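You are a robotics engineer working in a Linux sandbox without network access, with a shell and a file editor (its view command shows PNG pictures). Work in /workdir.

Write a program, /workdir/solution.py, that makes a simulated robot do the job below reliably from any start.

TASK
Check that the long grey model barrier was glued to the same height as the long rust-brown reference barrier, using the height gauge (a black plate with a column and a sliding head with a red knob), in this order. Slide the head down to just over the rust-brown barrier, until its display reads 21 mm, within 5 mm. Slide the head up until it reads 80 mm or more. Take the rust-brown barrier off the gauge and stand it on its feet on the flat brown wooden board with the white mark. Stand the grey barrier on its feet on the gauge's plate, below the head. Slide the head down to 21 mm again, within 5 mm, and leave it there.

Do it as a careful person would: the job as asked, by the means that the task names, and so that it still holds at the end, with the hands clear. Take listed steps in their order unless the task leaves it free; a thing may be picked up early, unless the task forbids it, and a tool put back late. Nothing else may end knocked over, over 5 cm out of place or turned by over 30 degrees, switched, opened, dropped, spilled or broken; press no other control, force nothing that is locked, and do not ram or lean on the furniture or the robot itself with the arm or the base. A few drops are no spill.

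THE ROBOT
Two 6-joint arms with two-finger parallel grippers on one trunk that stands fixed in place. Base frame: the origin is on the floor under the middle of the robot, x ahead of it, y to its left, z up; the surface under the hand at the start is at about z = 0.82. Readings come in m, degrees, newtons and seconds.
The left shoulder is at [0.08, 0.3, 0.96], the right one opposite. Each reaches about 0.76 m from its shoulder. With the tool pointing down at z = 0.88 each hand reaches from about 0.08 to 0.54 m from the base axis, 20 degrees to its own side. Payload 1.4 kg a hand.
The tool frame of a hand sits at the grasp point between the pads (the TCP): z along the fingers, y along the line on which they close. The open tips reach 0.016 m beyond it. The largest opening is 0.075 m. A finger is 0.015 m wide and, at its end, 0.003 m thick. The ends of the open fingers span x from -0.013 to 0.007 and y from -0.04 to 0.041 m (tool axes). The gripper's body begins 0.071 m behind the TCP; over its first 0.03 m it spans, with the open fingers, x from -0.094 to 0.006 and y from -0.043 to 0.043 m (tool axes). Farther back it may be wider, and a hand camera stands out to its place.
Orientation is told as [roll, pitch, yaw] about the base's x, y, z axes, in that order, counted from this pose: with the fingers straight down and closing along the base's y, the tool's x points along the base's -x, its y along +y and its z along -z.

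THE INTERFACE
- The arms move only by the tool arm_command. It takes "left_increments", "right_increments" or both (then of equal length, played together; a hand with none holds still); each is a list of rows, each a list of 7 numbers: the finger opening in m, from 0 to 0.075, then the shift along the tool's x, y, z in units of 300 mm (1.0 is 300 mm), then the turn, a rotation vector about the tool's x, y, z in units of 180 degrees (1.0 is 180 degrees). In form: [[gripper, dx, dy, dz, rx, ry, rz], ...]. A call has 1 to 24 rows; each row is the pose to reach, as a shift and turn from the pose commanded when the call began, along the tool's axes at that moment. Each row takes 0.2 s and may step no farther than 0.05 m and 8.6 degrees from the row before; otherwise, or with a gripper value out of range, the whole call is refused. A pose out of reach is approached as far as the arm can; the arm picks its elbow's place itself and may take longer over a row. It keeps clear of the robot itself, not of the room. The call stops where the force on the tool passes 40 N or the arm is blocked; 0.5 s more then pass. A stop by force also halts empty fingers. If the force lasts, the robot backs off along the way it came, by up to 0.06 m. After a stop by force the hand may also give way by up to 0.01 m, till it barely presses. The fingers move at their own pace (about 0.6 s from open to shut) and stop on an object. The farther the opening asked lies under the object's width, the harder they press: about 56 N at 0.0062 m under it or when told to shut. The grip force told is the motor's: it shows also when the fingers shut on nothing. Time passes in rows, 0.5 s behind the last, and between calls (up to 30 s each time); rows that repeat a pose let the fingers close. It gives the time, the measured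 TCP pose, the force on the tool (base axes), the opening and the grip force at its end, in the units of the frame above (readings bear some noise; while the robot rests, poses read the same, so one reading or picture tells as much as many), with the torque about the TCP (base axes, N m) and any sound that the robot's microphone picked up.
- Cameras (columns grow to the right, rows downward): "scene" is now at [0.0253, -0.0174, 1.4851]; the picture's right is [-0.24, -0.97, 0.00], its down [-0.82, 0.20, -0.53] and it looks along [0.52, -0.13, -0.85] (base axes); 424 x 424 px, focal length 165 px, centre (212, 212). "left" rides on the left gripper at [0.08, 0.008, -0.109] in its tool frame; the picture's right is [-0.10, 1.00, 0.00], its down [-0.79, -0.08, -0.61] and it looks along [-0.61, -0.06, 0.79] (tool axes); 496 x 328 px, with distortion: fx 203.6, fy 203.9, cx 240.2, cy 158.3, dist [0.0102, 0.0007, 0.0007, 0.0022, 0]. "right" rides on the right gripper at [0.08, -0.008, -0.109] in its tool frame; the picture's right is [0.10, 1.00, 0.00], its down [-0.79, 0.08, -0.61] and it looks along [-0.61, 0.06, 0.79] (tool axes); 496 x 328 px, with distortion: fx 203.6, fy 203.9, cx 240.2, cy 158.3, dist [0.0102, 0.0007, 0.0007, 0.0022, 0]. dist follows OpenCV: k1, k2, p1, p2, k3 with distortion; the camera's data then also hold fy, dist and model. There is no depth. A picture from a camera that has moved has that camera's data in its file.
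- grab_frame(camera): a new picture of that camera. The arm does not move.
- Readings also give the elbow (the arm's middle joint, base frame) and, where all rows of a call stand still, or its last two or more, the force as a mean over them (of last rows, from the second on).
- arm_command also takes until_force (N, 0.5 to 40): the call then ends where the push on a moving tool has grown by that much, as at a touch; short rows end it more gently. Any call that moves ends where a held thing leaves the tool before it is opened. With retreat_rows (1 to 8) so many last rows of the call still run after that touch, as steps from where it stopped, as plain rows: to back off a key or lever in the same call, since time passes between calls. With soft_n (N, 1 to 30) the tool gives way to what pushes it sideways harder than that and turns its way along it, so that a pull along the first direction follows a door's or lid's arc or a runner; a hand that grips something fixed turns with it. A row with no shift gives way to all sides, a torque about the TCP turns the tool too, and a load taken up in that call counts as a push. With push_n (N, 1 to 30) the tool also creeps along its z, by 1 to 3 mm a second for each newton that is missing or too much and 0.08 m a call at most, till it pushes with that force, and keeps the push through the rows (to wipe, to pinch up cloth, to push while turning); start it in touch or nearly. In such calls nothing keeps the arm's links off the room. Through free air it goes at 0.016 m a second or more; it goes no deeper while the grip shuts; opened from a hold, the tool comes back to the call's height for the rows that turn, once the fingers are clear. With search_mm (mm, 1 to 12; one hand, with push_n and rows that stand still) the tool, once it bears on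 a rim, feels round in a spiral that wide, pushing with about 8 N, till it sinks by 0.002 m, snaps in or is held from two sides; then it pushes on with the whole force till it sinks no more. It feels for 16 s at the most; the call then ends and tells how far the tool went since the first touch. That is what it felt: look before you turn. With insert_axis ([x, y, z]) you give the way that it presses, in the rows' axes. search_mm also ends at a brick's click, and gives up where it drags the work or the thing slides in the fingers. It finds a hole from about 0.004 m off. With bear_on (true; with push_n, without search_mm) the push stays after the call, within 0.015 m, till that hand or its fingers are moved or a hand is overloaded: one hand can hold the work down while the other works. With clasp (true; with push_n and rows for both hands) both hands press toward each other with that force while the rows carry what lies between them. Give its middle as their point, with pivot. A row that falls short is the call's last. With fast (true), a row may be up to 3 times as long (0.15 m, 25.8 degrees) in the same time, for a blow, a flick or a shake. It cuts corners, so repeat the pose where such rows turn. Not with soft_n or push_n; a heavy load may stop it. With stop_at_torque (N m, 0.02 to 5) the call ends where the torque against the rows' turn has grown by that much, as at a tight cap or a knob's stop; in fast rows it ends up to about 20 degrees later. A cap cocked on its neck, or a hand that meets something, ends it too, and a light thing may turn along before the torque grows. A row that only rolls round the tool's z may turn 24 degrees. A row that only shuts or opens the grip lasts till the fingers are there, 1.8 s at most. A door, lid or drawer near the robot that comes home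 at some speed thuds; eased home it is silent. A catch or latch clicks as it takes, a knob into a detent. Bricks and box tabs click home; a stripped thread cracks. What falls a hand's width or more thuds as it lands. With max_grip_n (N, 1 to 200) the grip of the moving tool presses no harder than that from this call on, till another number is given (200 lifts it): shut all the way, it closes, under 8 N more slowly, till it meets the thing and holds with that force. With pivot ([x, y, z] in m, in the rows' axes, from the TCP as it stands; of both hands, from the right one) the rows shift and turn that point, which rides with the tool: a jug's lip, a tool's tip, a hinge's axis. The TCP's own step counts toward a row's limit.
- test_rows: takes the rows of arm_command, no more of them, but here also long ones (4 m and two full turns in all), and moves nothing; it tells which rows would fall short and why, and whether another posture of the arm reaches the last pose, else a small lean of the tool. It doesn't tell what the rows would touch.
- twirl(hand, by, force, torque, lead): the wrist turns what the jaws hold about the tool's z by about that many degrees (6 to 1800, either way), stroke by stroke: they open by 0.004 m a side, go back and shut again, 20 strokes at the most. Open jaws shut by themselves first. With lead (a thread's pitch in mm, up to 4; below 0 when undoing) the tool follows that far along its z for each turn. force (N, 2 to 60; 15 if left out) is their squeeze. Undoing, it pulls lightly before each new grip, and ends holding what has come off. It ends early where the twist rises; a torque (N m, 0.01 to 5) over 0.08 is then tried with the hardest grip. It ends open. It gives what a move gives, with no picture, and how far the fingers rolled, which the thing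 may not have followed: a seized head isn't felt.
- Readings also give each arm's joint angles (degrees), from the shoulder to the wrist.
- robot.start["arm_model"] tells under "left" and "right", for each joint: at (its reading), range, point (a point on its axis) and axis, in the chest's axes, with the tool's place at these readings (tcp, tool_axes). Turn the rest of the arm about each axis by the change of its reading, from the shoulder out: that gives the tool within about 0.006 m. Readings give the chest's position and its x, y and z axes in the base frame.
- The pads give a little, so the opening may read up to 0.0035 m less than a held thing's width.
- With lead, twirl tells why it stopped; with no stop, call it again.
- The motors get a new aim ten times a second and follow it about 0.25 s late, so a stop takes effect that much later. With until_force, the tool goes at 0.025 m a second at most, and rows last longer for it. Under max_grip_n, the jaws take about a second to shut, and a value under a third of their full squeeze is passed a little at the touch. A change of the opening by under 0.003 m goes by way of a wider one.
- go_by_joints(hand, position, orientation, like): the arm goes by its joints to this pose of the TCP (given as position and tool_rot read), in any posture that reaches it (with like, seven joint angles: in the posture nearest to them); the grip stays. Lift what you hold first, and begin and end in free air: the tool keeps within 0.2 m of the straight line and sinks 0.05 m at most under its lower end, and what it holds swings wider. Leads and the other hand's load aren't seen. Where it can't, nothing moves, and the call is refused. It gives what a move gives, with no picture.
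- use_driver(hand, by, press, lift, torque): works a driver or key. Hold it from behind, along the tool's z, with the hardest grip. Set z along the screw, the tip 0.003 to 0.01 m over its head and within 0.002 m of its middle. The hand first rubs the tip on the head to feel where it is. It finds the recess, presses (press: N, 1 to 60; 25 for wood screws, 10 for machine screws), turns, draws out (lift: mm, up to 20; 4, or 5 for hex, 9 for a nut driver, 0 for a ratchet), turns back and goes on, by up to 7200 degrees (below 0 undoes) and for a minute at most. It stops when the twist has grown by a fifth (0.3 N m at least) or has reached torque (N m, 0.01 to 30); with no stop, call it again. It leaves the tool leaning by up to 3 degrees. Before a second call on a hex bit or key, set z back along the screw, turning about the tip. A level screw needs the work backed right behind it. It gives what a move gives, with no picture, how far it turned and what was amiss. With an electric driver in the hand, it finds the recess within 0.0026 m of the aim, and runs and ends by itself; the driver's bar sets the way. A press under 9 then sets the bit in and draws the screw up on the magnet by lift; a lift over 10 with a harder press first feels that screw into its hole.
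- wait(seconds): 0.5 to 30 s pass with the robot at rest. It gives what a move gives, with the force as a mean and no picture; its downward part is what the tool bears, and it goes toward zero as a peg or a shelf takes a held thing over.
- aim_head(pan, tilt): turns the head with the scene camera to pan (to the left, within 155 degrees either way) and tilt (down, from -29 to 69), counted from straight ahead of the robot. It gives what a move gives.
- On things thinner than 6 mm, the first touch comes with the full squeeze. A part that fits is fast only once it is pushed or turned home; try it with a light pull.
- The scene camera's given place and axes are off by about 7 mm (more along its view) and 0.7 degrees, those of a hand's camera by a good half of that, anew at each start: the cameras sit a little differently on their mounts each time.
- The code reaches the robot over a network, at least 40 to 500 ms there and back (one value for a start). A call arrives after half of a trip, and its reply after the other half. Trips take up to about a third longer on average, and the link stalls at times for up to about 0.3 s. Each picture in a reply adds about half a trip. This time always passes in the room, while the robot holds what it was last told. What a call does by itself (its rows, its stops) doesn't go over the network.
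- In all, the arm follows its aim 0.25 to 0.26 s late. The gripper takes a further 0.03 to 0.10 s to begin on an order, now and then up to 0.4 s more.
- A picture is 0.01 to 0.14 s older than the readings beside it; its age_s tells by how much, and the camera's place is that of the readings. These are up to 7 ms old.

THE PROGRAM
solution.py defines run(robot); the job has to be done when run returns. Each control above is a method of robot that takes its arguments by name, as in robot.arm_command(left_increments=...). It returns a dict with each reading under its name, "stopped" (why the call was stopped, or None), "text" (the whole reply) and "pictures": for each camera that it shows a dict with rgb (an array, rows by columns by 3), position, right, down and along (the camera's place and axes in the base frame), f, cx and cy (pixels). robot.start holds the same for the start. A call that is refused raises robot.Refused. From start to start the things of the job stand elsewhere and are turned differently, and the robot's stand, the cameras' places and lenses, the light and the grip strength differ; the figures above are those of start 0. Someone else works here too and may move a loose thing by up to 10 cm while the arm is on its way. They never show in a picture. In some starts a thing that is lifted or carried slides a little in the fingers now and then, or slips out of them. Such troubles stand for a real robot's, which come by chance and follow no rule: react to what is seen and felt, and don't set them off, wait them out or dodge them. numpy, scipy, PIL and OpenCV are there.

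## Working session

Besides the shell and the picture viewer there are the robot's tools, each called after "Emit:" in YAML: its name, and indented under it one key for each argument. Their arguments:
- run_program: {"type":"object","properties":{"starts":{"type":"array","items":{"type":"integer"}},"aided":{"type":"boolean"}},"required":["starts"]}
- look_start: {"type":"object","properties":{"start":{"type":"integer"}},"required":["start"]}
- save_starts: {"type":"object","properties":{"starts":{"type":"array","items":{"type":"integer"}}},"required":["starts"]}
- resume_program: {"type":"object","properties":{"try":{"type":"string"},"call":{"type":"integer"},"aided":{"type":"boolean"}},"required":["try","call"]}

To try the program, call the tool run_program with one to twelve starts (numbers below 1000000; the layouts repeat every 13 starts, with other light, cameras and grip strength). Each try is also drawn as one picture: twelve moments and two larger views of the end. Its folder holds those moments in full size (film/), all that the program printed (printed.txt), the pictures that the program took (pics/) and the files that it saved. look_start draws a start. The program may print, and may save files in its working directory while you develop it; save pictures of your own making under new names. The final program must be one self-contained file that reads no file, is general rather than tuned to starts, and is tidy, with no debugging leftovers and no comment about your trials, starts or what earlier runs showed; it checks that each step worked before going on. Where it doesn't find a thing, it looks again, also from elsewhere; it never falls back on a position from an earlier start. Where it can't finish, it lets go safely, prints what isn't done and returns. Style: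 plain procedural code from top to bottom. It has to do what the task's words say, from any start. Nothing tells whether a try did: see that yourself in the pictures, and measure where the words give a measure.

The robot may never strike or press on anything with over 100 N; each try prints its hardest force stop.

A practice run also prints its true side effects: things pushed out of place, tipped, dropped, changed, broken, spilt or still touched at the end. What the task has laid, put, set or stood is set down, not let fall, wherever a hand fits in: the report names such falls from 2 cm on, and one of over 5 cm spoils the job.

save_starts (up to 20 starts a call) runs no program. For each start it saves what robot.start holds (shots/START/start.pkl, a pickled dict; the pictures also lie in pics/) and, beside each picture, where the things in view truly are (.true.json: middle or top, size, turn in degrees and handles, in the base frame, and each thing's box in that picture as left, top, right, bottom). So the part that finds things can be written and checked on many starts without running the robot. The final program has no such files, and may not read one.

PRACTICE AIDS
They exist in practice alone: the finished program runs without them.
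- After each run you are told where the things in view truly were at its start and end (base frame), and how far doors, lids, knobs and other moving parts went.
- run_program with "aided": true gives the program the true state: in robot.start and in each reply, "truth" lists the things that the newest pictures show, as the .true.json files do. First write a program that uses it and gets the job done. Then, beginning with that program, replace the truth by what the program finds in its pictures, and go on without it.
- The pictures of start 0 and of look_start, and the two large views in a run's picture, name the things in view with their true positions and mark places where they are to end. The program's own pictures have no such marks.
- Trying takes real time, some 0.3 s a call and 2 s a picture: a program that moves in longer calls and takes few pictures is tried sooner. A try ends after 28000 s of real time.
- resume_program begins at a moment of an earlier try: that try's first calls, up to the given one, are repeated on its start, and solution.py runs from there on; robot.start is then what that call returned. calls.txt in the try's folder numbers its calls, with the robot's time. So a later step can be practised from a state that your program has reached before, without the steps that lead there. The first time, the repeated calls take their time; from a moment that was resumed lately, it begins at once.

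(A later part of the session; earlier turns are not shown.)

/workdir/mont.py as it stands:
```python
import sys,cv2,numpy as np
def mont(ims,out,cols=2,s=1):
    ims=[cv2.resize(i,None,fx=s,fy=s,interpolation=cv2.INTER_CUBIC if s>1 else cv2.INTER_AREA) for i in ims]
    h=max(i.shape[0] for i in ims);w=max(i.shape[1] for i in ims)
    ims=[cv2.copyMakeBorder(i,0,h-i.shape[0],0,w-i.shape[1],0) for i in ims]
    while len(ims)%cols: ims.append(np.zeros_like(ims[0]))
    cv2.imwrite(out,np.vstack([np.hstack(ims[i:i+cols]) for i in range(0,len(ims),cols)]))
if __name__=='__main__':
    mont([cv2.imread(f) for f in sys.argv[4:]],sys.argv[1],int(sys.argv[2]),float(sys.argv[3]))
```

```bash
cd /workdir && cat src/d_find.py
```

```text
# ---------------------------------------------------------------- finding things

def plan_grid(middle, reach, cell):
    """Points of a level, square map."""
    x, y = np.mgrid[-reach:reach:cell, -reach:reach:cell]
    return np.stack([x, y, np.zeros_like(x)], -1) + middle


def plan_map(views, key, grid):
    """What the views show under this key on a level map, and where any of them sees the map."""
    total, weight = 0, 0
    for view in views:
        local = inward(view["pose"], grid)
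        pixels = to_pixels(view, local)
        share = sample(view["clear"], pixels) * (local[..., 2] > 0) / (local ** 2).sum(-1)
        total, weight = total + share * sample(view[key], pixels), weight + share
    return np.float32(total / (weight + 1e-6)), np.float32(weight > 0.1)


def find_rectangle(views, key, grid, size, rim, headings, allowed=True):
    """The rectangle on a map that stands out most from its rim: its contrast and its pose."""
    values, seen = plan_map(views, key, grid)
    cell = grid[1, 0, 0] - grid[0, 0, 0]
    reach = int((np.hypot(*size) / 2 + 1.5 * rim) / cell) + 1
    x, y = np.mgrid[-reach:reach + 1, -reach:reach + 1] * cell
    best = -np.inf, None
    for angle in headings * DEG:
        across, along = x * np.cos(angle) + y * np.sin(angle), y * np.cos(angle) - x * np.sin(angle)
        beyond = np.maximum(abs(across) - size[0] / 2, abs(along) - size[1] / 2)
        inner = ramp(beyond, cell / 2, -cell / 2)
        outer = ramp(beyond - rim, cell / 2, -cell / 2) - inner
        inner, outer = inner / inner.sum(), outer / outer.sum()
        inside = cv2.filter2D(values, -1, inner) / (0.7 * cv2.filter2D(seen, -1, inner) + 0.3)
        around = cv2.filter2D(values, -1, outer) / (0.9 * cv2.filter2D(seen, -1, outer) + 0.1)
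        contrast = (inside - around) * allowed
        at = np.unravel_index(contrast.argmax(), contrast.shape)
        if contrast[at] > best[0]:
            best = contrast[at], shift(*grid[at]) @ turn(0, 0, angle)
    return best


def crop_views(views, key, region):
    """What each view shows under this key of a region, given by a box's corners."""
    crops = []
    for view in views:
        mask = paint(view["light"].shape, [project(view, region)]) * view["clear"]
        if mask.sum() > 150:
            left, top, width, height = cv2.boundingRect(np.uint8(mask))
            window = np.s_[top:top + height, left:left + width]
            values = view[key][window][mask[window] > 0]
            crops.append((view, (left, top), mask[window] > 0, values - values.mean()))
    return crops


def match_shape(crops, shape, pose):
    """How well a shape's silhouette correlates with the crops, and how much of them it explains."""
    solids, sums = corners(pose, shape), np.array([0, 1e-6, 1e-6])
    for view, origin, mask, values in crops:
        fine = paint(np.multiply(mask.shape, 3), (project(view, solids) - origin) * 3 + 1)
        drawn = blur(cv2.resize(fine, mask.shape[::-1], interpolation=cv2.INTER_AREA), 0.9)[mask]
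        drawn -= drawn.mean()
        span = np.linalg.norm(view["pose"][:3, 3] - pose[:3, 3])
        sums += span * np.array([drawn @ values, drawn @ drawn, values @ values])
    return {"pose": pose, "match": sums[0] / np.sqrt(sums[1] * sums[2]), "strength": sums[0] / np.sqrt(sums[1]),
            "amp": sums[0] / sums[1]}


def strongest(fits):
    return max(fits, key=lambda fit: fit["strength"])


def fit_shape(crops, shape, pose, sizes=(0.004, 0.002, 0.001, 0.0005)):
    """Slide and turn a shape on its support, in steps of these sizes, until it best matches the crops."""
    along = pose[:3, 1]
    moves = np.array([np.r_[along[1], -along[0], 0, 0, 0, 0], np.r_[3 * along, 0, 0, 0], [0, 0, 0, 0, 0, 12]])
    moves = np.vstack([moves, moves[0] + moves[2], moves[0] - moves[2]])
    fit = match_shape(crops, shape, pose)
    for size in sizes:
        for _ in range(12):
            last = fit
            for step in np.vstack([moves, -moves]) * size:
                fit = strongest([fit, match_shape(crops, shape, nudge(fit["pose"], step))])
            if fit is last:
                break
    return fit


def find_gauge(job):
    """Find the dark plate and its red knob with the head camera, turning the head if need be."""
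    for pan, tilt in (0, 50), (-20, 55), (20, 55), (0, 35):
        job["robot"].aim_head(pan=pan, tilt=tilt)
        view = take_view(job, "scene")
        view["plate"] = (1 - view["wood"]) * ramp(view["light"], -0.3, -0.55) * ramp(view["red"], -0.55, -0.4)
        grid = plan_grid((0.55, 0, BENCH_Z + 0.015), 0.4, 0.005)
        contrast, top = find_rectangle([view], "plate", grid, (0.135, 0.25), 0.02, np.arange(-60, 61, 4))
        pose = top @ shift(0, 0, -0.015)
        crops = crop_views([view], "plate", corners(pose, [((-0.07, -0.15, 0), (0.085, 0.15, PLATE_TOP))])[0])
        job["gauge"] = fit_shape(crops, PLATE + COLUMN, pose)["pose"]
        job["reading"] = knob_height(job, view, 2.5)
        if contrast > 0.5 and job["reading"] is not None:
            return
    raise Trouble("the height gauge was not found")


def knob_height(job, view, spread=1.0):
    """The head's reading as told by the height of its red knob; None if the knob does not show."""
    red = blur(ramp(view["red"], 0.25, 0.5) * ramp(view["bright"], 0.4, 0.55), spread)
    readings = np.arange(0, 0.1, 0.0005)
    ring = [(0.03 + 0.008 * np.cos(a), y, 0.044 + 0.008 * np.sin(a))
            for a in np.arange(8) * np.pi / 4 for y in (-0.052, -0.045, -0.038)]
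    points = np.array([outward(head_pose(job, reading), ring) for reading in readings])
    scores = sample(red, project(view, points)).mean(1)
    if scores.max() < 0.4 / spread ** 2:
        return None
    return np.average(readings, weights=(scores - 0.7 * scores.max()).clip(0))


def find_board(job, views):
    """The board is a redder and darker wood than the bench, with a white mark in its middle."""
    for view in views:
        brown = ramp(blur(view["hue"], 1), 0.005, 0.03) * ramp(view["light"], -0.06, -0.18) * view["wood"]
        white = ramp(view["warmth"], -0.25, -0.4) * ramp(view["light"], -0.15, 0.05)
        view["board"] = np.maximum(brown, white)
    grid = plan_grid(outward(job["gauge"], (-0.1, 0, BOARD_TOP)), 0.4, 0.004)
    contrast, top = find_rectangle(views, "board", grid, (0.1, 0.25), 0.015, np.arange(-90, 90, 4))
    pose = top @ shift(0, 0, -BOARD_TOP)
    crops = crop_views(views, "board", corners(pose, [((-0.07, -0.15, 0), (0.07, 0.15, BOARD_TOP))])[0])
    fit = fit_shape(crops, BOARD, pose)
    DBG["found"] = f"c{contrast:.2f} m{fit['match']:.2f}"
    if contrast < 0.3:
        raise Trouble("the board was not found")
    job["board"] = facing_robot(fit["pose"])


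def mark_barrier(job, view, colour):
    """A copy of the view that tells how much each pixel looks like the barrier of this colour."""
    view = dict(view, clear=view["clear"] * (1 - gauge_mask(job, view)))
    if colour == "rust":
        view["barrier"] = ramp(view["hue"], 0.08, 0.25) * ramp(view["red"], 0.12, 0.35) * ramp(view["bright"], 0.13, 0.2)
        return view
    span = np.linalg.norm(view["pose"][:3, 3] - outward(job["gauge"], (-0.06, 0, 0)))
    kernel = np.ones((int(0.018 * view["f"] / span) * 2 + 1,) * 2)
    plate = covered(view, job["gauge"], [((-0.06, -0.125, PLATE_TOP), (0.06, 0.125, PLATE_TOP))], 3)
    cool = -view["warmth"].clip(-0.6, 0.05) * (1 - plate) * view["clear"]
    on_wood = ramp(cv2.morphologyEx(cool, cv2.MORPH_TOPHAT, kernel), 0.08, 0.35) * ramp(view["light"], 0.3, 0.15)
    middle = covered(view, job["gauge"], [((-0.055, -0.12, PLATE_TOP), (0.055, 0.12, PLATE_TOP))]) * view["clear"]
    level = blur(view["light"] * middle, len(kernel) / 3) / (blur(middle, len(kernel) / 3) + 1e-6)
    on_plate = ramp(view["light"] - level, 0.08, 0.4) * ramp(view["warmth"], -0.1, -0.25)
    view["barrier"] = np.where(plate > 0, on_plate, on_wood)
    view["clear"] = view["clear"] * np.maximum(1 - plate, middle)
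    return view


def support_height(job, points):
    """The height of what lies under each point."""
    low = np.asarray(points) * [1, 1, 0] + [0, 0, BENCH_Z + 0.001]
    on_plate, on_board = distance(job["gauge"], PLATE, low) < 0, distance(job["board"], BOARD, low) < 0
    return BENCH_Z + np.maximum(PLATE_TOP * on_plate, BOARD_TOP * on_board)


def fit_barrier(views, colour, pose):
    """Fit a barrier to marked views, anywhere along the line of this pose."""
    shape = RAIL + POSTS + (FEET if colour == "grey" else [])
    crops = crop_views(views, "barrier", corners(pose, [((-0.03, -0.17, 0), (0.025, 0.17, 0.022))])[0])
    pose = fit_shape(crops, shape, pose, [0.003])["pose"]
    fit = strongest(match_shape(crops, shape, pose @ shift(0, y, 0)) for y in np.arange(-0.08, 0.081, 0.008))
    return fit_shape(crops, shape, fit["pose"], [0.0015, 0.0005])


def find_barrier(job, views, colour):
    """Find a barrier where it was, or anywhere on the plate, the board or the bench."""
    views = [mark_barrier(job, view, colour) for view in views]
    guesses = [job[colour]] if colour in job else []
    for height in 0, BOARD_TOP, PLATE_TOP:
        grid = plan_grid(outward(job["gauge"], (-0.1, 0, height + RAIL_Z)), 0.34, 0.003)
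        allowed = np.isclose(support_height(job, grid), BENCH_Z + height)
        allowed &= np.linalg.norm(grid - grid.mean((0, 1)), axis=-1) < 0.25
        contrast, rail = find_rectangle(views, "barrier", grid, (0.008, 0.21), 0.008, np.arange(-90, 90, 3), allowed)
        if contrast > 0.12:
            guesses += [rail @ turn(0, 0, flip) @ shift(-RAIL_X, 0, -RAIL_Z) for flip in (0, np.pi)]
    fits = [fit_barrier(views, colour, guess) for guess in guesses]
    fits = [fit for fit in fits if abs(support_height(job, fit["pose"][:3, 3]) - fit["pose"][2, 3]) < 0.002]
    DBG["found"] = " ".join(f"s{f['strength']:.1f}m{f['match']:.2f}a{f['amp']:.2f}" for f in sorted(fits, key=lambda f: -f["strength"])[:3])
    if not fits or strongest(fits)["match"] < 0.4:
        raise Trouble(f"the {colour} barrier was not found")
    job[colour] = strongest(fits)["pose"]


def read_display(job, view):
    reading = knob_height(job, view)
    if reading is None:
        raise Trouble("the display cannot be read")
    job["reading"] = reading
    return reading
```

```bash
cd /workdir && cat src/e_job.py; cat harness.py rp.py
```

```text
# ---------------------------------------------------------------- choosing grips

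def hand_balls(arm, gap):
    """The hand as balls (middle in the pinch point's axes, radius): fingers, palm, wrist and camera."""
    edge = np.vstack([np.linspace(a, b, 9) for a, b in zip(FINGER, np.roll(FINGER, -1, axis=0))])
    balls = [(x, side * (gap / 2 + out), z, 0) for x, z, thick in edge for out in (0, thick) for side in (1, -1)]
    balls += [(x, y, -0.086, 0.015) for x in np.linspace(-0.081, -0.007, 5) for y in np.linspace(-0.03, 0.03, 5)]
    balls += [(-0.044, 0, z, 0.033) for z in (-0.12, -0.145, -0.17)]
    balls += [(x, 0, -0.12, 0.008) for x in np.linspace(0, 0.07, 6)]
    balls += [(*outward(arm["mount"], (0, 0, -0.012)), 0.018)]
    return np.array(balls) - np.r_[PINCH, 0]


def clearance(balls, hand, obstacles):
    points = outward(hand, balls[:, :3])
    return min((distance(pose, shape, points) - balls[:, 3]).min() for pose, shape in obstacles)


def side_grip(arm, lean, tilt):
    """The hand closing along x, camera on top, leaning to its own side and tilted towards the robot."""
    side = arm["side"]
    return turn(0, -tilt, 0) @ turn(-side * lean, 0, 0) @ turn(0, 0, side * np.pi / 2) @ TOOL_DOWN


def choose_knob_grip(job, arm):
    """The hand's pose on the knob, in the head's axes, that reaches the whole slide and sees the display."""
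    balls, options = hand_balls(arm, KNOB_GAP), []
    for lean, tilt in itertools.product((15, 25, 35), (30, 40, 50)):
        grip = shift(*np.mean(KNOB[0], axis=0)) @ side_grip(arm, lean * DEG, tilt * DEG) @ shift(-0.001, 0, 0.004)
        cost = 0.1 * (lean - tilt)
        for reading in LOW_READING, HIGH_READING:
            aim = head_pose(job, reading) @ grip
            miss = between(aim, pinch_pose(arm, solve(arm, aim, arm["zero"])))
            room = clearance(balls, aim, [(job["gauge"] @ shift(0, 0, BARRIER_TOP), PLATE)])
            cost += np.linalg.norm(miss[3:]) / DEG + 1000 * (np.linalg.norm(miss[:3]) + max(0, 0.018 - room))
        options.append((cost, grip))
    cost, grip = min(options, key=lambda option: option[0])
    if cost > 25:
        raise Trouble("the knob is out of reach")
    return grip


def rail_grip(arm, barrier, grip):
    """The hand's pose on a standing barrier's rail."""
    lean = grip["lean"]
    heel = (PINCH[0] - FINGER[1, 0]) * np.sin(lean) + (FINGER[1, 1] - PINCH[2]) * np.cos(lean)
    rail = facing_robot(barrier @ shift(RAIL_X, 0, grip["height"] + heel))
    return rail @ shift(0, grip["along"], 0) @ side_grip(arm, lean, 3 * DEG)


def choose_rail_grip(job, colour, goal, slack):
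    """The hand and grip that best reach a barrier and its goal, where it may stand askew by the slack."""
    barrier, options = job[colour], []
    gauge = [(job["gauge"], COLUMN), (head_pose(job), CASE + PROBE + KNOB)]
    for arm in job["arms"]:
        balls = hand_balls(arm, RAIL_GAP)
        for lean, along in itertools.product(np.array([12, 18, 24, 30]) * DEG, np.arange(-0.04, 0.041, 0.008)):
            grip = {"lean": lean, "along": along, "height": 0.005}
            pinch = rail_grip(arm, barrier, grip)[:3, 3]
            if barrier[2, 3] < BENCH_Z + 0.001 and distance(job["board"], BOARD, (*pinch[:2], BENCH_Z)) < 0.019:
                grip["height"] = BOARD_TOP + 0.001
            cost = 60 * abs(along) + 0.05 * lean / DEG + 300 * grip["height"]
            for place, askew in (barrier, 5 * DEG), (goal, slack):
                aim = rail_grip(arm, place, grip)
                hand = pinch_pose(arm, solve(arm, aim, arm["zero"]))
                miss = between(aim, hand)
                cost += (np.linalg.norm(miss[3:5]) / (7 * DEG)) ** 2 + 2 * (miss[5] / askew) ** 2
                cost += 1000 * np.linalg.norm(miss[:3])
                cost += 600 * max(0, 0.014 - clearance(balls, shift(0, 0, 0.012) @ hand, gauge))
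                cost += 600 * max(0, 0.005 - clearance(balls, hand, [(place, POSTS)]))
            options.append((cost, arm, grip))
    cost, arm, grip = min(options, key=lambda option: option[0])
    if cost > 40:
        raise Trouble(f"no grip reaches both the {colour} barrier and its place")
    grip["cost"] = cost
    return arm, grip


# ---------------------------------------------------------------- the steps

def lookout(job, arm, back, aside, height, pitch):
    """A pose on the arm's own side from which its camera faces the things in front of the gauge."""
    place = shift(*outward(job["gauge"], (-back, arm["side"] * aside, height)))
    bearing = heading(job["gauge"]) - arm["side"] * np.arctan2(aside, back - 0.04)
    return place @ turn(0, 0, bearing) @ turn(0, -pitch * DEG, 0) @ TOOL_DOWN


def go_in(job, arm, aims):
    """Go through these aims, and note them as the way back."""
    for aim in aims:
        move(job, arm, aim)
        arm["way_out"].append(aim)


def withdraw(job, arm):
    """Let go, back out the way the hand came and park it clear of the work, looking at it."""
    if arm["gap"] == 0:
        relax(job, arm)
        set_gap(job, arm, arm["width"] + RAIL_GAP)
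    while arm["way_out"]:
        move(job, arm, arm["way_out"].pop())
    arm["gap"] = WIDE
    park = lookout(job, arm, *PARK)
    if np.linalg.norm(between(pinch_pose(arm), park)[:3]) > 0.03:
        move(job, arm, park, pace=0.035)


def calibrate(job, arm):
    """Learn the arm's errors by looking at its fingertips, and at the plate from several sides."""
    views, located = [take_view(job, arm["name"])], 0
    for place in LOOKOUTS:
        move(job, arm, lookout(job, arm, *place), pace=0.035)
        views.append(look(job, arm, must_locate=False))
        located += views[-1]["located"]
        if located >= 3 and find_fingertips(arm, views):
            arm["calibrated"] = True
            return
    raise Trouble(f"the {arm['name']} hand's camera does not find the plate")


def survey(job):
    """Find everything anew from the parked hands, and from more places if that is not enough."""
    if not all(arm["calibrated"] for arm in job["arms"]):
        find_gauge(job)
        for arm in job["arms"]:
            calibrate(job, arm)
            withdraw(job, arm)
    views = [look(job, arm) for arm in job["arms"]]
    for place, arm in itertools.product(LOOKOUTS[:3], job["arms"]):
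        try:
            find_board(job, views + [take_view(job, "scene")])
            find_barrier(job, views, "rust")
            find_barrier(job, views, "grey")
            return
        except Trouble as trouble:
            print(f"Looking again: {trouble}.")
        move(job, arm, lookout(job, arm, *place), pace=0.035)
        views.append(look(job, arm))
        withdraw(job, arm)
    raise Trouble("the board and the barriers were not all found")


def slide_to(job, arm, goal, within):
    """With the knob in hand, slide the head in shrinking steps until it is at the goal."""
    for _ in range(14):
        left = goal - read_display(job, look(job, arm))
        if abs(left) < within:
            relax(job, arm)
            return
        step = np.clip(0.75 * left, -0.025, 0.025)
        move(job, arm, shift(0, 0, step) @ pinch_pose(arm, arm["aim"]), pace=0.005, free=False)
    raise Trouble(f"the head stays at {job['reading'] * 1000:.1f} mm")


def slide_head(job, goal, within):
    arm = job["arms"][1]
    grip = choose_knob_grip(job, arm)
    arm["gap"] = KNOB_GAP
    near = shift(0, -0.012, 0) @ grip @ shift(0, 0, -0.035)
    go_in(job, arm, [head_pose(job, 0.07) @ shift(-0.04, -0.08, 0.01) @ near, head_pose(job) @ near])
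    read_display(job, look(job, arm))
    settle(job, arm, head_pose(job) @ shift(0, -0.005, 0) @ grip @ shift(0, 0, -0.008), 0.003)
    read_display(job, look(job, arm))
    settle(job, arm, head_pose(job) @ grip, 0.002)
    set_gap(job, arm, 0)
    if not 0.012 < arm["width"] < 0.023:
        raise Trouble("the fingers missed the knob")
    slide_to(job, arm, goal, within)
    set_gap(job, arm, KNOB_GAP)
    read_display(job, look(job, arm))
    arm["way_out"][-1] = head_pose(job) @ near


def check_held(arm, colour):
    if not 0.0008 < arm["width"] < 0.005:
        raise Trouble(f"the {colour} barrier is not in the fingers")


def barrier_goal(job, colour):
    """Where a barrier is to stand, and how far askew it may."""
    if colour == "rust":
        return job["board"] @ shift(0, 0, BOARD_TOP), 10 * DEG
    return job["gauge"] @ shift(PROBE_X, 0, PLATE_TOP), 2.5 * DEG


def in_place(job, colour):
    feet = inward(barrier_goal(job, colour)[0], corners(job[colour], FEET).mean(1))
    if colour == "rust":
        return np.all(abs(feet) < (0.04, 0.115, 0.003))
    return np.all(abs(feet) < (0.014, 0.09, 0.003))


def move_barrier(job, colour):
    arm, grip = choose_rail_grip(job, colour, *barrier_goal(job, colour))
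    other = job["arms"][arm["side"] > 0]
    pick = rail_grip(arm, job[colour], grip)
    arm["gap"] = 0.03
    high = BENCH_Z + PLATE_TOP + 0.045

    def over(aim, height, back=0.0, aside=0.0):
        return shift(*job["gauge"][:3, :3] @ (-back, arm["side"] * aside, height - aim[2, 3])) @ aim

    def way_to(aim):
        back = max(0, inward(job["gauge"], aim[:3, 3])[0] + 0.085)
        return [over(aim, high + 0.02, back + 0.02, 0.08), over(aim, high, back), shift(0, 0, 0.025) @ aim]

    go_in(job, arm, way_to(pick)[:2])
    for height in 0.025, 0.004:
        find_barrier(job, [look(job, other), look(job, arm)], colour)
        planned, pick = pick, rail_grip(arm, job[colour], grip)
        if np.linalg.norm(between(planned, pick) * [1, 1, 1, 0.1, 0.1, 0.1]) > 0.015:
            raise Trouble(f"the {colour} barrier is not where it was")
        arm["gap"] = RAIL_GAP
        arm["way_out"] = way_to(pick)
        settle(job, arm, shift(0, 0, height) @ pick, 0.002)
    look(job, arm)
    settle(job, arm, pick, 0.0015)
    set_gap(job, arm, 0.007)
    set_gap(job, arm, 0)
    check_held(arm, colour)
    carry = pick[2, 3] - job[colour][2, 3] + BENCH_Z + PLATE_TOP + 0.01
    arm["way_out"].pop()
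    move(job, arm, over(pick, carry), pace=0.008)
    for _ in range(3):
        views = [look(job, other), look(job, arm)]
        check_held(arm, colour)
        if colour == "rust":
            find_board(job, views)
        place = rail_grip(arm, barrier_goal(job, colour)[0], grip)
        if np.linalg.norm(between(pinch_pose(arm), place)[:2]) < 0.012:
            break
        move(job, arm, over(place, carry), pace=0.015)
    arm["way_out"] = way_to(place)
    settle(job, arm, shift(0, 0, 0.005) @ place, 0.002)
    look(job, arm)
    move(job, arm, shift(0, 0, -0.001) @ place, pace=0.004, free=False)
    set_gap(job, arm, 0.007)
    set_gap(job, arm, RAIL_GAP)
    job[colour] = barrier_goal(job, colour)[0]


def run(robot):
    job = {"robot": robot, "arms": [new_arm(robot.start, name) for name in ("left", "right")]}
    compared = False
    for _ in range(9):
        try:
            survey(job)
            low = abs(job["reading"] - LOW_READING) < 0.003
            compared = compared or low
            astray = [colour for colour in ("rust", "grey") if not in_place(job, colour)]
            if compared and astray and job["reading"] < 0.082:
                slide_head(job, HIGH_READING, 0.003)
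            elif compared and astray:
                move_barrier(job, astray[0])
            elif not low:
                slide_head(job, LOW_READING + 0.0005, 0.001)
            else:
                return
        except (Trouble, robot.Refused) as trouble:
            print(f"Trying again: {trouble}.")
        for arm in job["arms"]:
            withdraw(job, arm)
import sys,pickle,time,traceback;sys.path.insert(0,'/workdir')
import numpy as np, main as M
np.set_printoptions(precision=1,suppress=True,linewidth=200)
NAMES={'rust':'rusty model barrier','grey':'grey model barrier','board':'diorama base board','gauge':'height gauge','head':'height gauge head'}
S={'T':{},'calls':[],'views':[],'job':None,'t':0}
def tpose(t): return M.shift(t['centre'][0],t['centre'][1],t['foot_top_z'][0])@M.turn(0,0,np.radians(t['yaw']+90))
def terr(job,k):
    T=S['T']
    if NAMES[k] not in T or k not in job or job[k] is None: return 'no truth'
    a=M.facing_robot(np.linalg.inv(job['gauge'])@job[k]);b=M.facing_robot(np.linalg.inv(tpose(T[NAMES['gauge']]))@tpose(T[NAMES[k]]))
    d=M.between(b,a);return f"err {d[:3]*1000} {np.degrees(d[5]):.1f} x{job[k][0,0]:.0f} tilt{T[NAMES[k]]['tilt']}"
def log(*a): print(f"[{len(S['calls'])} {S['t']:.0f}s]",*a,file=S['f'],flush=True)
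class Rob:
    def __init__(s,r): s.r=r;s.start=r.start;s.Refused=r.Refused;s.tr(r.start)
    def tr(s,o):
        for t in o.get('truth') or []:
            old=S['T'].get(t['name'])
            if old and t['name'] in NAMES.values() and 'yaw' in t and (old['centre'],old['yaw'],old['tilt'])!=(t['centre'],t['yaw'],t['tilt']): log('   TRUE',t['name'],t['centre'],t['yaw'],'tilt',t['tilt'],t['foot_top_z'])
            S['T'][t['name']]=t
    def __getattr__(s,n):
        def f(**k):
            o=getattr(s.r,n)(**k);S['calls'].append((n,k,o));S['t']=o.get('t',S['t']);s.tr(o)
            if o['stopped']: log('STOPPED',o['stopped'])
            for l in o['text'].split('\n'):
                if not l.startswith(('t:','left_','right_','chest','head pan','taken','left joints allow','right joints allow')): log('TEXT',l[:300])
            return o
        return f
def wrap(name,after):
    if not hasattr(M,name): return
    fn=getattr(M,name)
    def g(*a,**k):
        t=time.process_time()
        if isinstance(a[0],dict) and 'robot' in a[0]: S['job']=a[0]
        try: r=fn(*a,**k)
        except M.Trouble as e:
            log(name,'TROUBLE',e,M.DBG.get('found'));raise
        m=after(r,*a,**k)
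        if m: log(name,m,'cpu%.1f'%(time.process_time()-t) if time.process_time()-t>.5 else '')
        return r
    setattr(M,name,g)
_look=M.look
def look(job,arm,must_locate=True):
    b=M.pinch_pose(arm);v=_look(job,arm,False);p=M.pinch_pose(arm)
    v['call']=len(S['calls']);S['views'].append(dict(call=len(S['calls']),cam=arm['name'],pose=v['pose'],clear=v['clear']>.5,T=dict(S['T']),job={k:x for k,x in job.items() if k in('gauge','reading','board','rust','grey')},arm=dict(arm)))
    log('look',arm['name'][0],v.get('located'),[int(x) for x in v.get('fit',())],'at',M.inward(job['gauge'],p[:3,3])*1000,'d',(p-b)[:3,3]*1000,'chi',int(v['chi']))
    if must_locate and not v['located']: raise M.Trouble('gauge lost')
    return v
M.look=look
def mv(r,job,arm,aim,*a,**k):
    d=M.between(aim,M.pinch_pose(arm));return f"{arm['name'][0]} err {d[:3]*1000} rot {np.degrees(d[3:])} F {S['calls'][-1][2][arm['name']+'_ft_force']} dq {np.degrees(arm['angles']-arm['aim'])}"
wrap('move',mv)
wrap('set_gap',lambda r,job,arm,g,*a,**k:f"{g} -> {arm['width']} {S['calls'][-1][2][arm['name']+'_grip_force']}N")
wrap('find_gauge',lambda r,job:f"{job['gauge'][:3,3]*1000} {np.degrees(M.heading(job['gauge'])):.1f} {job['reading']:.4f} true {S['T'].get('height gauge',{}).get('centre')}")
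wrap('calibrate',lambda r,job,arm:f"off {np.degrees(arm['error'][:6])} stand {arm['error'][12:15]*1000} mount {arm['error'][15:18]*1000} {np.degrees(arm['error'][18:21])}")
wrap('find_board',lambda r,job,*a,**k:f"{M.DBG['found']} {terr(job,'board')}")
wrap('find_barrier',lambda r,job,v,c,*a,**k:f"{c} {M.DBG['found']} {terr(job,c)}")
wrap('read_display',lambda r,job,*a,**k:f"{r*1000:.1f} true {S['T'].get(NAMES['head'],{}).get('now')}")
wrap('choose_rail_grip',lambda r,*a,**k:f"{r[0]['name']} { {k:round(float(v),3) for k,v in r[1].items() if np.isscalar(v)} }")
wrap('choose_knob_grip',lambda r,*a,**k:f"z {r[:3,2]*10}")
def run(robot,fn=None):
    S['f']=open('dev.txt','w');t=time.process_time()
    try: (fn or M.run)(Rob(robot))
    except Exception: log(traceback.format_exc());print(traceback.format_exc()[-400:])
    log('cpu',time.process_time()-t)
    pickle.dump(dict(start=robot.start,calls=S['calls'],views=S['views']),open('log.pkl','wb'))
import pickle,sys,numpy as np,cv2,main as M,harness as H
from mont import mont
np.set_printoptions(precision=1,suppress=True,linewidth=200)
class Fake:
    def __init__(s,r): s.r=r
    def grab_frame(s,camera): return s.r
def load(run): return pickle.load(open(f'/workdir/runs/{run}/log.pkl','rb'))
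def view(L,call):
    v=[v for v in L['views'] if v['call']==call][0]
    w=M.take_view({'robot':Fake(L['calls'][call-1][2])},v['cam']);w['pose']=v['pose'];w['clear']=v['clear'].astype(np.float32)
    return w,dict(v['job']),v
def true(v,job,k):
    T=v['T'];return job['gauge']@np.linalg.inv(H.tpose(T[H.NAMES['gauge']]))@H.tpose(T[H.NAMES[k]])
def g3(a): return np.uint8(np.dstack([a.clip(0,1)*255]*3))
def zoom(w,s=3): return cv2.resize(np.uint8(255*(w['rgb'][...,::-1]/255.)**0.7),None,fx=s,fy=s,interpolation=cv2.INTER_CUBIC)
def dots(im,px,col,s=3,r=1):
    for p in px:
        if abs(p).max()<5000: cv2.circle(im,tuple(np.int32(((p+.5)*s-.5)*16)),int(r*16),col,-1,cv2.LINE_AA,4)
```

```bash
cd /workdir && for s in 13 18 19; do echo == $s; grep -n -m1 -B14 -A14 "False" runs/009_start$s/dev.txt | cut -c1-190; done; cat t_ekf.py t_ov.py mont.py
```

```text
== 13
133-[104 168s] move l err [ 2.3 -0.3  1.2] rot [ 0.1 -0.5  0.2] F [4.3, -1.0, -0.5] dq [ 0.  -0.1 -0.2 -0.3  0.2  0.2] 
134-[106 176s] move l err [-0.6 -1.   2.8] rot [-0.1 -0.1 -0.2] F [5.1, -0.9, 2.3] dq [ 0.1 -0.2 -0.4  0.4 -0.1 -0. ] 
135-[107 176s] look l True [169, 171] at [-171.2  219.4  171.9] d [-0.6  0.4 -1. ] chi 1
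136-[108 176s] look r True [200, 205] at [-170.6 -222.   171.6] d [-0.4  0.1  0.2] chi 1
137-[109 176s] find_board c0.72 m0.82 err [1.7 3.9 0. ] -0.1 x1 tilt0 
138-[109 176s] find_barrier rust s10.7m0.79a0.66 s10.7m0.79a0.66 s8.0m0.60a0.49 err [-1.5 -1.6  0. ] 0.3 x1 tilt0 cpu2.3
139-[109 176s] find_barrier grey s10.5m0.85a0.59 s10.5m0.86a0.60 s8.9m0.73a0.47 err [ 0.5 -1.4  0. ] 0.4 x1 tilt0 cpu2.2
140-[109 176s] choose_rail_grip right {'lean': 0.524, 'along': -0.016, 'height': 0.005, 'cost': 7.703} cpu0.6
141-[111 190s] move r err [-0.7  0.1 -1.9] rot [ 0.1 -0.   0.3] F [-3.8, -0.5, 0.6] dq [-0.   0.1  0.3 -0.3 -0.2 -0.3] 
142-[112 192s] move r err [-0.4 -0.3  0.8] rot [-0.2 -0.1  3.6] F [-6.9, -2.9, 0.3] dq [ 0.  -0.4  0.6 -0.3  0.1  0.1] 
143-[113 192s] look l True [142, 185] at [-171.9  220.4  171.7] d [-0.8  0.9 -0.2] chi 17
144-[114 192s] look r True [84, 84] at [-99.8  70.9  72.9] d [ 2.  -1.6  2.1] chi 4
145-[114 192s] find_barrier grey s15.4m0.85a0.73 s15.4m0.85a0.72 s11.1m0.61a0.52 err [-2.  -1.4  0. ] -0.7 x1 tilt0 cpu2.3
146-[115 198s] move r err [0.3 0.1 0.5] rot [-0.2 -0.1  4.9] F [1.5, 0.0, 2.3] dq [ 0.  -0.1  0.  -0.1  0.  -0. ] 
147:[116 198s] look l False [105, 176] at [-172.   220.5  171.7] d [-0.1  0.1  0. ] chi 3
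148-[117 199s] move r err [-0.9 -1.4  2.3] rot [-0.5  0.6  4.8] F [-4.6, -0.3, -0.9] dq [-0.1 -0.1 -0.6  1.2  0.   0. ] 
149-[118 201s] move r err [ 0.  -0.  -0.8] rot [-0.3 -0.   4.9] F [-2.9, -0.1, -2.6] dq [ 0.   0.   0.2 -0.2  0.  -0.1] 
150-[119 203s] move r err [-0.8 -0.6 -2.4] rot [-0.  -0.   0.1] F [4.6, 2.2, 0.2] dq [-0.1  0.   0.5 -0.4 -0.  -0.2] 
151-[121 212s] move r err [-0.4  0.   0.2] rot [-0.2  0.2  0.1] F [1.8, 0.0, -0.5] dq [ 0.1  0.1 -0.3  0.4  0.3 -0.1] 
152-[122 212s] look l True [169, 173] at [-171.9  221.   171.9] d [0.1 0.6 0.2] chi 1
153-[123 212s] look r True [204, 208] at [-172.2 -217.7  169.4] d [-1.8  2.3 -0.9] chi 1
154-[124 212s] find_board c0.73 m0.82 err [ 0.2 -1.9  0. ] -0.1 x1 tilt0 
155-[124 212s] find_barrier rust s10.8m0.78a0.67 s10.8m0.78a0.67 s8.2m0.59a0.49 err [-1.5 -1.6  0. ] 0.3 x1 tilt0 cpu1.9
156-[124 212s] find_barrier grey s10.4m0.85a0.59 s10.4m0.85a0.59 s8.8m0.72a0.47 err [ 0.  -1.4  0. ] -0.3 x1 tilt0 cpu2.1
157-[124 212s] choose_rail_grip right {'lean': 0.524, 'along': -0.016, 'height': 0.005, 'cost': 8.021} cpu0.6
158-[126 225s] move r err [-1.5 -0.9 -2. ] rot [-0.3  0.5  0.2] F [-1.9, -0.6, 1.2] dq [-0.   0.2 -0.1  0.5  0.1 -0.3] 
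159-[127 228s] move r err [0.7 0.4 0.6] rot [-0.1 -0.1  4.1] F [-6.4, -2.3, -1.2] dq [ 0.  -0.2  0.3 -0.4  0.   0.4] 
160-[128 228s] look l True [146, 184] at [-172.4  221.4  172. ] d [-0.5  0.4  0.1] chi 18
161-[129 228s] look r True [84, 84] at [-98.8  70.1  72.5] d [ 2.7 -3.2  1.9] chi 2
== 18
129-[104 183s] look l True [167, 175] at [-170.2  220.   170. ] d [-0.7 -0.4  0.4] chi 0
130-[105 183s] look r True [200, 206] at [-170.9 -220.   170.2] d [-0.1  0.1  0.2] chi 0
131-[106 183s] find_board c0.71 m0.84 err [ 0.3 -5.   0. ] 0.3 x1 tilt0 cpu0.5
132-[106 183s] find_barrier rust s8.1m0.76a0.54 s8.1m0.77a0.53 s5.7m0.54a0.36 err [-1.3 -0.4  0. ] 0.0 x1 tilt0 cpu2.2
133-[106 183s] find_barrier grey s9.1m0.82a0.55 s9.1m0.82a0.55 s7.8m0.69a0.43 err [ 2.  -1.1  0. ] -0.7 x1 tilt0 cpu2.3
134-[106 183s] choose_rail_grip right {'lean': 0.524, 'along': -0.024, 'height': 0.01, 'cost': 5.94} cpu0.6
135-[108 198s] move r err [ 1.   0.3 -1. ] rot [ 0.3  0.1 -0.1] F [0.8, -0.5, 1.1] dq [-0.1  0.3 -0.  -0.3 -0.3  0.1] 
136-[109 200s] move r err [1.8 0.5 2.2] rot [ 0.1 -0.3 -0.3] F [-3.6, -1.4, 0.8] dq [ 0.  -0.1 -0.2 -0.1  0.1  0.4] 
137-[110 200s] look l True [142, 178] at [-170.4  220.5  170.1] d [-0.2  0.4  0. ] chi 8
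138-[111 200s] look r True [104, 104] at [-87.8  20.2  73.1] d [ 1.7 -0.5  1. ] chi 4
139-[111 200s] find_barrier grey s13.3m0.80a0.66 s13.2m0.80a0.66 s9.0m0.54a0.44 err [-0.9  0.4  0. ] -0.4 x1 tilt0 cpu2.1
140-[112 205s] move r err [0.2 0.6 2.9] rot [-0.1 -0.1  0.1] F [0.2, -0.6, 1.0] dq [ 0.1 -0.2 -0.4  0.5  0.1 -0. ] 
141-[113 207s] move r err [ 0.8 -1.3 -1.6] rot [ 0.1  0.  -0.1] F [-0.4, 0.6, 1.3] dq [-0.2  0.2  0.1 -0.3 -0.1 -0.1] 
142-[114 208s] move r err [1.6 0.1 0.6] rot [-0.  -0.  -0.3] F [3.3, 0.1, -1.4] dq [-0.   0.1 -0.3  0.   0.1  0.3] 
143:[115 208s] look l False [119, 176] at [-170.5  220.7  170.2] d [-0.1  0.2  0.1] chi 4
144-[116 210s] move r err [-1.7 -0.7 -1.3] rot [0.1 0.4 0.2] F [3.5, 1.8, -0.9] dq [-0.1  0.1  0.2  0.1 -0.3 -0.2] 
145-[117 212s] move r err [ 0.3  0.3 -2.5] rot [-0.   0.2  0.2] F [0.7, -0.4, -1.7] dq [-0.   0.5 -0.3  0.1 -0.1 -0.2] 
146-[118 214s] move r err [ 1.9 -0.7  0.9] rot [ 0.  -0.4  0.1] F [4.6, 0.8, -0.5] dq [-0.1  0.1 -0.3 -0.1  0.  -0.3] 
147-[120 222s] move r err [-0.3 -0.5  0.6] rot [-0.2  0.1 -0.3] F [2.8, -0.1, 0.0] dq [ 0.  -0.1 -0.1  0.1  0.3  0.3] 
148-[121 222s] look l True [169, 174] at [-170.4  221.   170.6] d [0.1 0.4 0.4] chi 0
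149-[122 222s] look r True [202, 207] at [-171.7 -218.   170. ] d [-1.4  2.5 -0.6] chi 0
150-[123 222s] find_board c0.73 m0.84 err [-0.2 -5.1  0. ] 0.0 x1 tilt0 
151-[123 222s] find_barrier rust s7.8m0.73a0.52 s7.8m0.73a0.52 s5.5m0.52a0.35 err [-1.1  1.1  0. ] 0.0 x1 tilt0 cpu1.9
152-[123 222s] find_barrier grey s9.3m0.82a0.55 s9.2m0.82a0.55 s7.7m0.67a0.43 err [ 2.  -1.1  0. ] -0.0 x1 tilt0 cpu2.0
153-[123 222s] choose_rail_grip right {'lean': 0.524, 'along': -0.024, 'height': 0.01, 'cost': 5.94} cpu0.5
154-[125 236s] move r err [ 0.3 -1.7 -1.4] rot [-0.2  0.1 -0.3] F [1.0, -1.0, 0.6] dq [-0.2  0.1  0.1 -0.1  0.1  0.1] 
155-[126 239s] move r err [-1.5 -1.2  0.4] rot [-0.1  0.2  0.2] F [-4.4, -1.9, -1.4] dq [-0.1 -0.2  0.1  0.4  0.  -0.3] 
156-[127 239s] look l True [150, 177] at [-170.6  221.3  170.7] d [-0.2  0.3  0.1] chi 9
157-[128 239s] look r True [108, 108] at [-89.8  16.6  71.1] d [ 2.6 -2.2  0.7] chi 3
== 19
161-[129 202s] move l err [-2.9 -0.3 -0.8] rot [ 0.2  0.4 -0.2] F [6.6, 0.0, -0.8] dq [ 0.1 -0.2  0.3  0.3  0.1 -0.1] 
162-[131 210s] move l err [-0.2  0.5  0.7] rot [-0.3  0.1  0.2] F [0.7, -0.2, -1.4] dq [-0.2 -0.1  0.1 -0.  -0.3  0.2] 
163-[132 210s] look l True [168, 172] at [-170.8  222.9  168.9] d [-0.7  2.5 -1.8] chi 2
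164-[133 210s] look r True [201, 206] at [-173.7 -220.6  170. ] d [-0.4  0.1  0.2] chi 0
165-[134 210s] find_board c0.68 m0.79 err [-0.2  3.4  0. ] 0.0 x1 tilt0 
166-[134 210s] find_barrier rust s7.9m0.73a0.62 s7.9m0.73a0.62 s6.4m0.58a0.48 err [0.4 3.1 0. ] -0.7 x1 tilt0 cpu2.1
167-[134 210s] find_barrier grey s11.2m0.90a0.67 s11.1m0.90a0.67 s9.3m0.75a0.51 err [0.6 0.3 0. ] 0.3 x1 tilt0 cpu2.0
168-[134 210s] choose_rail_grip right {'lean': 0.524, 'along': -0.016, 'height': 0.005, 'cost': 4.247} cpu0.5
169-[136 224s] move r err [ 0.6 -1.4 -3.1] rot [ 0.  -0.3 -0. ] F [-1.8, 0.1, 0.3] dq [-0.2  0.1  0.6 -0.9  0.  -0.2] 
170-[137 226s] move r err [1.6 0.8 1.1] rot [ 0.  -0.3 -0.2] F [-3.4, -2.3, 0.6] dq [ 0.1  0.  -0.3 -0.1  0.1  0.2] 
171-[138 226s] look l True [143, 177] at [-170.9  222.9  169.8] d [-0.  -0.   0.9] chi 5
172-[139 226s] look r True [98, 98] at [-87.6  29.1  73.6] d [ 2.9 -1.   2.4] chi 4
173-[139 226s] find_barrier grey s15.6m0.86a0.77 s5.7m0.41a0.28 s3.3m0.25a0.19 err [-1.  -1.2  0. ] -0.4 x1 tilt0 cpu2.1
174-[140 231s] move r err [ 0.3 -0.2 -1. ] rot [-0.1 -0.1 -0.2] F [1.5, -0.2, 1.1] dq [ 0.  -0.   0.3 -0.4  0.2  0.3] 
175:[141 231s] look l False [116, 174] at [-170.9  222.8  170. ] d [-0.  -0.1  0.3] chi 2
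176-[142 233s] move r err [-1.4 -0.8 -0.6] rot [-0.   0.2  0.2] F [-1.7, -0.6, -0.6] dq [-0.1 -0.   0.2  0.2 -0.1 -0.2] 
177-[143 234s] move r err [ 0.3 -0.8 -0.9] rot [-0.2  0.3 -0.2] F [-0.3, -0.7, -2.6] dq [-0.1  0.1 -0.1  0.2  0.1  0.2] 
178-[144 236s] move r err [ 2.7 -1.6  0.2] rot [ 0.1 -0.6 -0.1] F [4.3, 0.7, -0.9] dq [-0.3  0.1 -0.1 -0.4 -0.  -0.2] 
179-[146 244s] move r err [-2.4 -0.1 -0. ] rot [-0.4  0.2  0.3] F [2.5, -1.2, 1.6] dq [ 0.1 -0.2  0.1  0.5  0.3 -0.3] 
180-[147 244s] look l True [168, 171] at [-170.8  222.9  170.8] d [0.  0.  0.8] chi 1
181-[148 244s] look r True [201, 206] at [-174.5 -217.9  169.1] d [-2.1  2.1 -0.9] chi 1
182-[149 244s] find_board c0.69 m0.79 err [-0.2  3.4  0. ] 0.0 x1 tilt0 
183-[149 244s] find_barrier rust s7.6m0.71a0.60 s7.6m0.71a0.60 s6.2m0.57a0.48 err [0.6 1.6 0. ] -0.3 x1 tilt0 cpu2.1
184-[149 244s] find_barrier grey s11.2m0.90a0.67 s11.1m0.90a0.67 s9.2m0.74a0.51 err [ 0.  -1.2  0. ] -0.4 x1 tilt0 cpu2.1
185-[149 244s] choose_rail_grip right {'lean': 0.524, 'along': -0.016, 'height': 0.005, 'cost': 4.247} cpu0.5
186-[151 258s] move r err [ 1.7 -1.   0.4] rot [ 0.  -0.4  0.2] F [-1.2, -1.0, 0.6] dq [-0.2  0.2 -0.3 -0.  -0.  -0.4] 
187-[152 260s] move r err [-1.   1.4  2.3] rot [0.1 0.1 0. ] F [-5.2, -2.0, 0.2] dq [ 0.2 -0.2 -0.2  0.4 -0.1  0.2] 
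188-[153 260s] look l True [147, 174] at [-171.1  222.6  171.4] d [-0.3 -0.3  0.6] chi 4
189-[154 260s] look r True [98, 98] at [-90.6  27.5  74.1] d [ 3.2 -1.8  1.9] chi 3
from rp import *
import glob,os
def replay(run,verbose=False):
    L=load(run);st=L['start'];arms={n:M.new_arm(st,n) for n in('left','right')};V={v['call']:v for v in L['views']}
    cal={n:[M.take_view({'robot':Fake(st)},n)] for n in arms};out=[]
    for i,(n,k,o) in enumerate(L['calls'],1):
        if n=='arm_command':
            for a in arms.values():
                if a['name']+'_increments' in k: M.take_readings(a,o)
        if i in V:
            v=V[i];job=dict(v['job'],robot=Fake(o));arm=arms[v['cam']]
            T=v['T']
            if T[H.NAMES['gauge']]['centre']!=L['views'][0]['T'][H.NAMES['gauge']]['centre']: break
            job['reading']=T[H.NAMES['head']]['now']
            b=M.pinch_pose(arm);w=H._look(job,arm,False);p=M.pinch_pose(arm);was=arm['calibrated']
            if not was:
                cal[v['cam']].append(w)
                if len(cal[v['cam']])>=4:
                    arm['calibrated']=M.find_fingertips(arm,cal[v['cam']])
                    if verbose>=1: print(run,v['cam'][0],arm['calibrated'],np.degrees(arm['error'][:6]),arm['error'][12:18]*1000,arm.get('tipmiss'))
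            pts,miss,ok,wood,nn,ee=w['dbg'];g=ok&(abs(miss)<1.5);bot=pts[:,2]<.83
            mm=[miss[g&m].mean() if (g&m).sum()>5 else np.nan for m in (wood&~bot,~wood,bot)]
            out.append(dict(run=run,call=i,cam=v['cam'],ok=w['located'],fit=w['fit'],d=(p-b)[:3,3]*1000,at=M.inward(job['gauge'],p[:3,3])*1000,mm=mm,cal=was,pose=w['pose'],T=T,width=arm['width'],job={k:x for k,x in job.items() if k!='robot'},arm=dict(arm),dbg=w['dbg'],chi=w['chi'],knob=M.knob_height(job,dict(w,clear=w['clear']*0+1)) if v['cam']=='right' else None))
            r=out[-1]
            if verbose>=2 or verbose and (not r['ok'] or r['fit'][0]<.7*r['fit'][1] or was and np.linalg.norm(r['d'])>5 or r['chi']>30): print('  ',i,v['cam'][0],r['ok'],[int(x) for x in r['fit']],r['at'],r['d'],np.array(mm),*w['edges'],int(r['chi']))
    return out
if __name__=='__main__':
    A=[]
    for k,v in os.environ.items():
        if k.startswith('M_'): setattr(M,k[2:],eval(v))
    for p in sys.argv[2:]:
        for run in sorted(glob.glob('runs/'+p)): A+=replay(os.path.basename(run),int(sys.argv[1]))
    pickle.dump(A,open('/tmp/ekf.pkl','wb'))
    C=[r for r in A if r['cal']]
    print(len(A),'fail',sum(not r['ok'] for r in A),'rms d',np.sqrt(np.mean([r['d']**2 for r in C],0)*100),'mm x10; bias x10',np.nanmean([r['mm'] for r in A],0)*10)
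    print('chi',np.percentile([r['chi'] for r in C],[50,90,100]))
    for name,f in ('standoff',lambda r:r['width']>.03 and 0<r['at'][0]<24),('grip',lambda r:.012<r['width']<.02 and r['at'][0]>24):
        K=[np.r_[(r['knob']-r['job']['reading'])*1000,r['at']-[0,0,r['job']['reading']*1000]] for r in C if r['knob'] and f(r)]
        print(name,len(K),np.mean(K,0),np.std(K,0))
from rp import *
A=pickle.load(open('/tmp/ekf.pkl','rb'));ims=[]
for a in sys.argv[1:]:
    run,c=a.split(':');c=int(c);r=[r for r in A if r['run'].endswith(run) and r['call']==c][0]
    w,job,v=view(load(r['run']),c);w['pose']=r['pose'];im=zoom(w,2)
    pts,miss,ok,wood,nn,e=r['dbg']
    dots(im,M.project(w,pts),(0,255,255),2);dots(im,e[ok],(0,255,0),2);dots(im,e[~ok],(0,0,255),2)
    ims+=[im[:440,150:850]]
mont(ims,'v/a.png',2,1)
import sys,cv2,numpy as np
def mont(ims,out,cols=2,s=1):
    ims=[cv2.resize(i,None,fx=s,fy=s,interpolation=cv2.INTER_CUBIC if s>1 else cv2.INTER_AREA) for i in ims]
    h=max(i.shape[0] for i in ims);w=max(i.shape[1] for i in ims)
    ims=[cv2.copyMakeBorder(i,0,h-i.shape[0],0,w-i.shape[1],0) for i in ims]
    while len(ims)%cols: ims.append(np.zeros_like(ims[0]))
    cv2.imwrite(out,np.vstack([np.hstack(ims[i:i+cols]) for i in range(0,len(ims),cols)]))
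if __name__=='__main__':
    mont([cv2.imread(f) for f in sys.argv[4:]],sys.argv[1],int(sys.argv[2]),float(sys.argv[3]))
```

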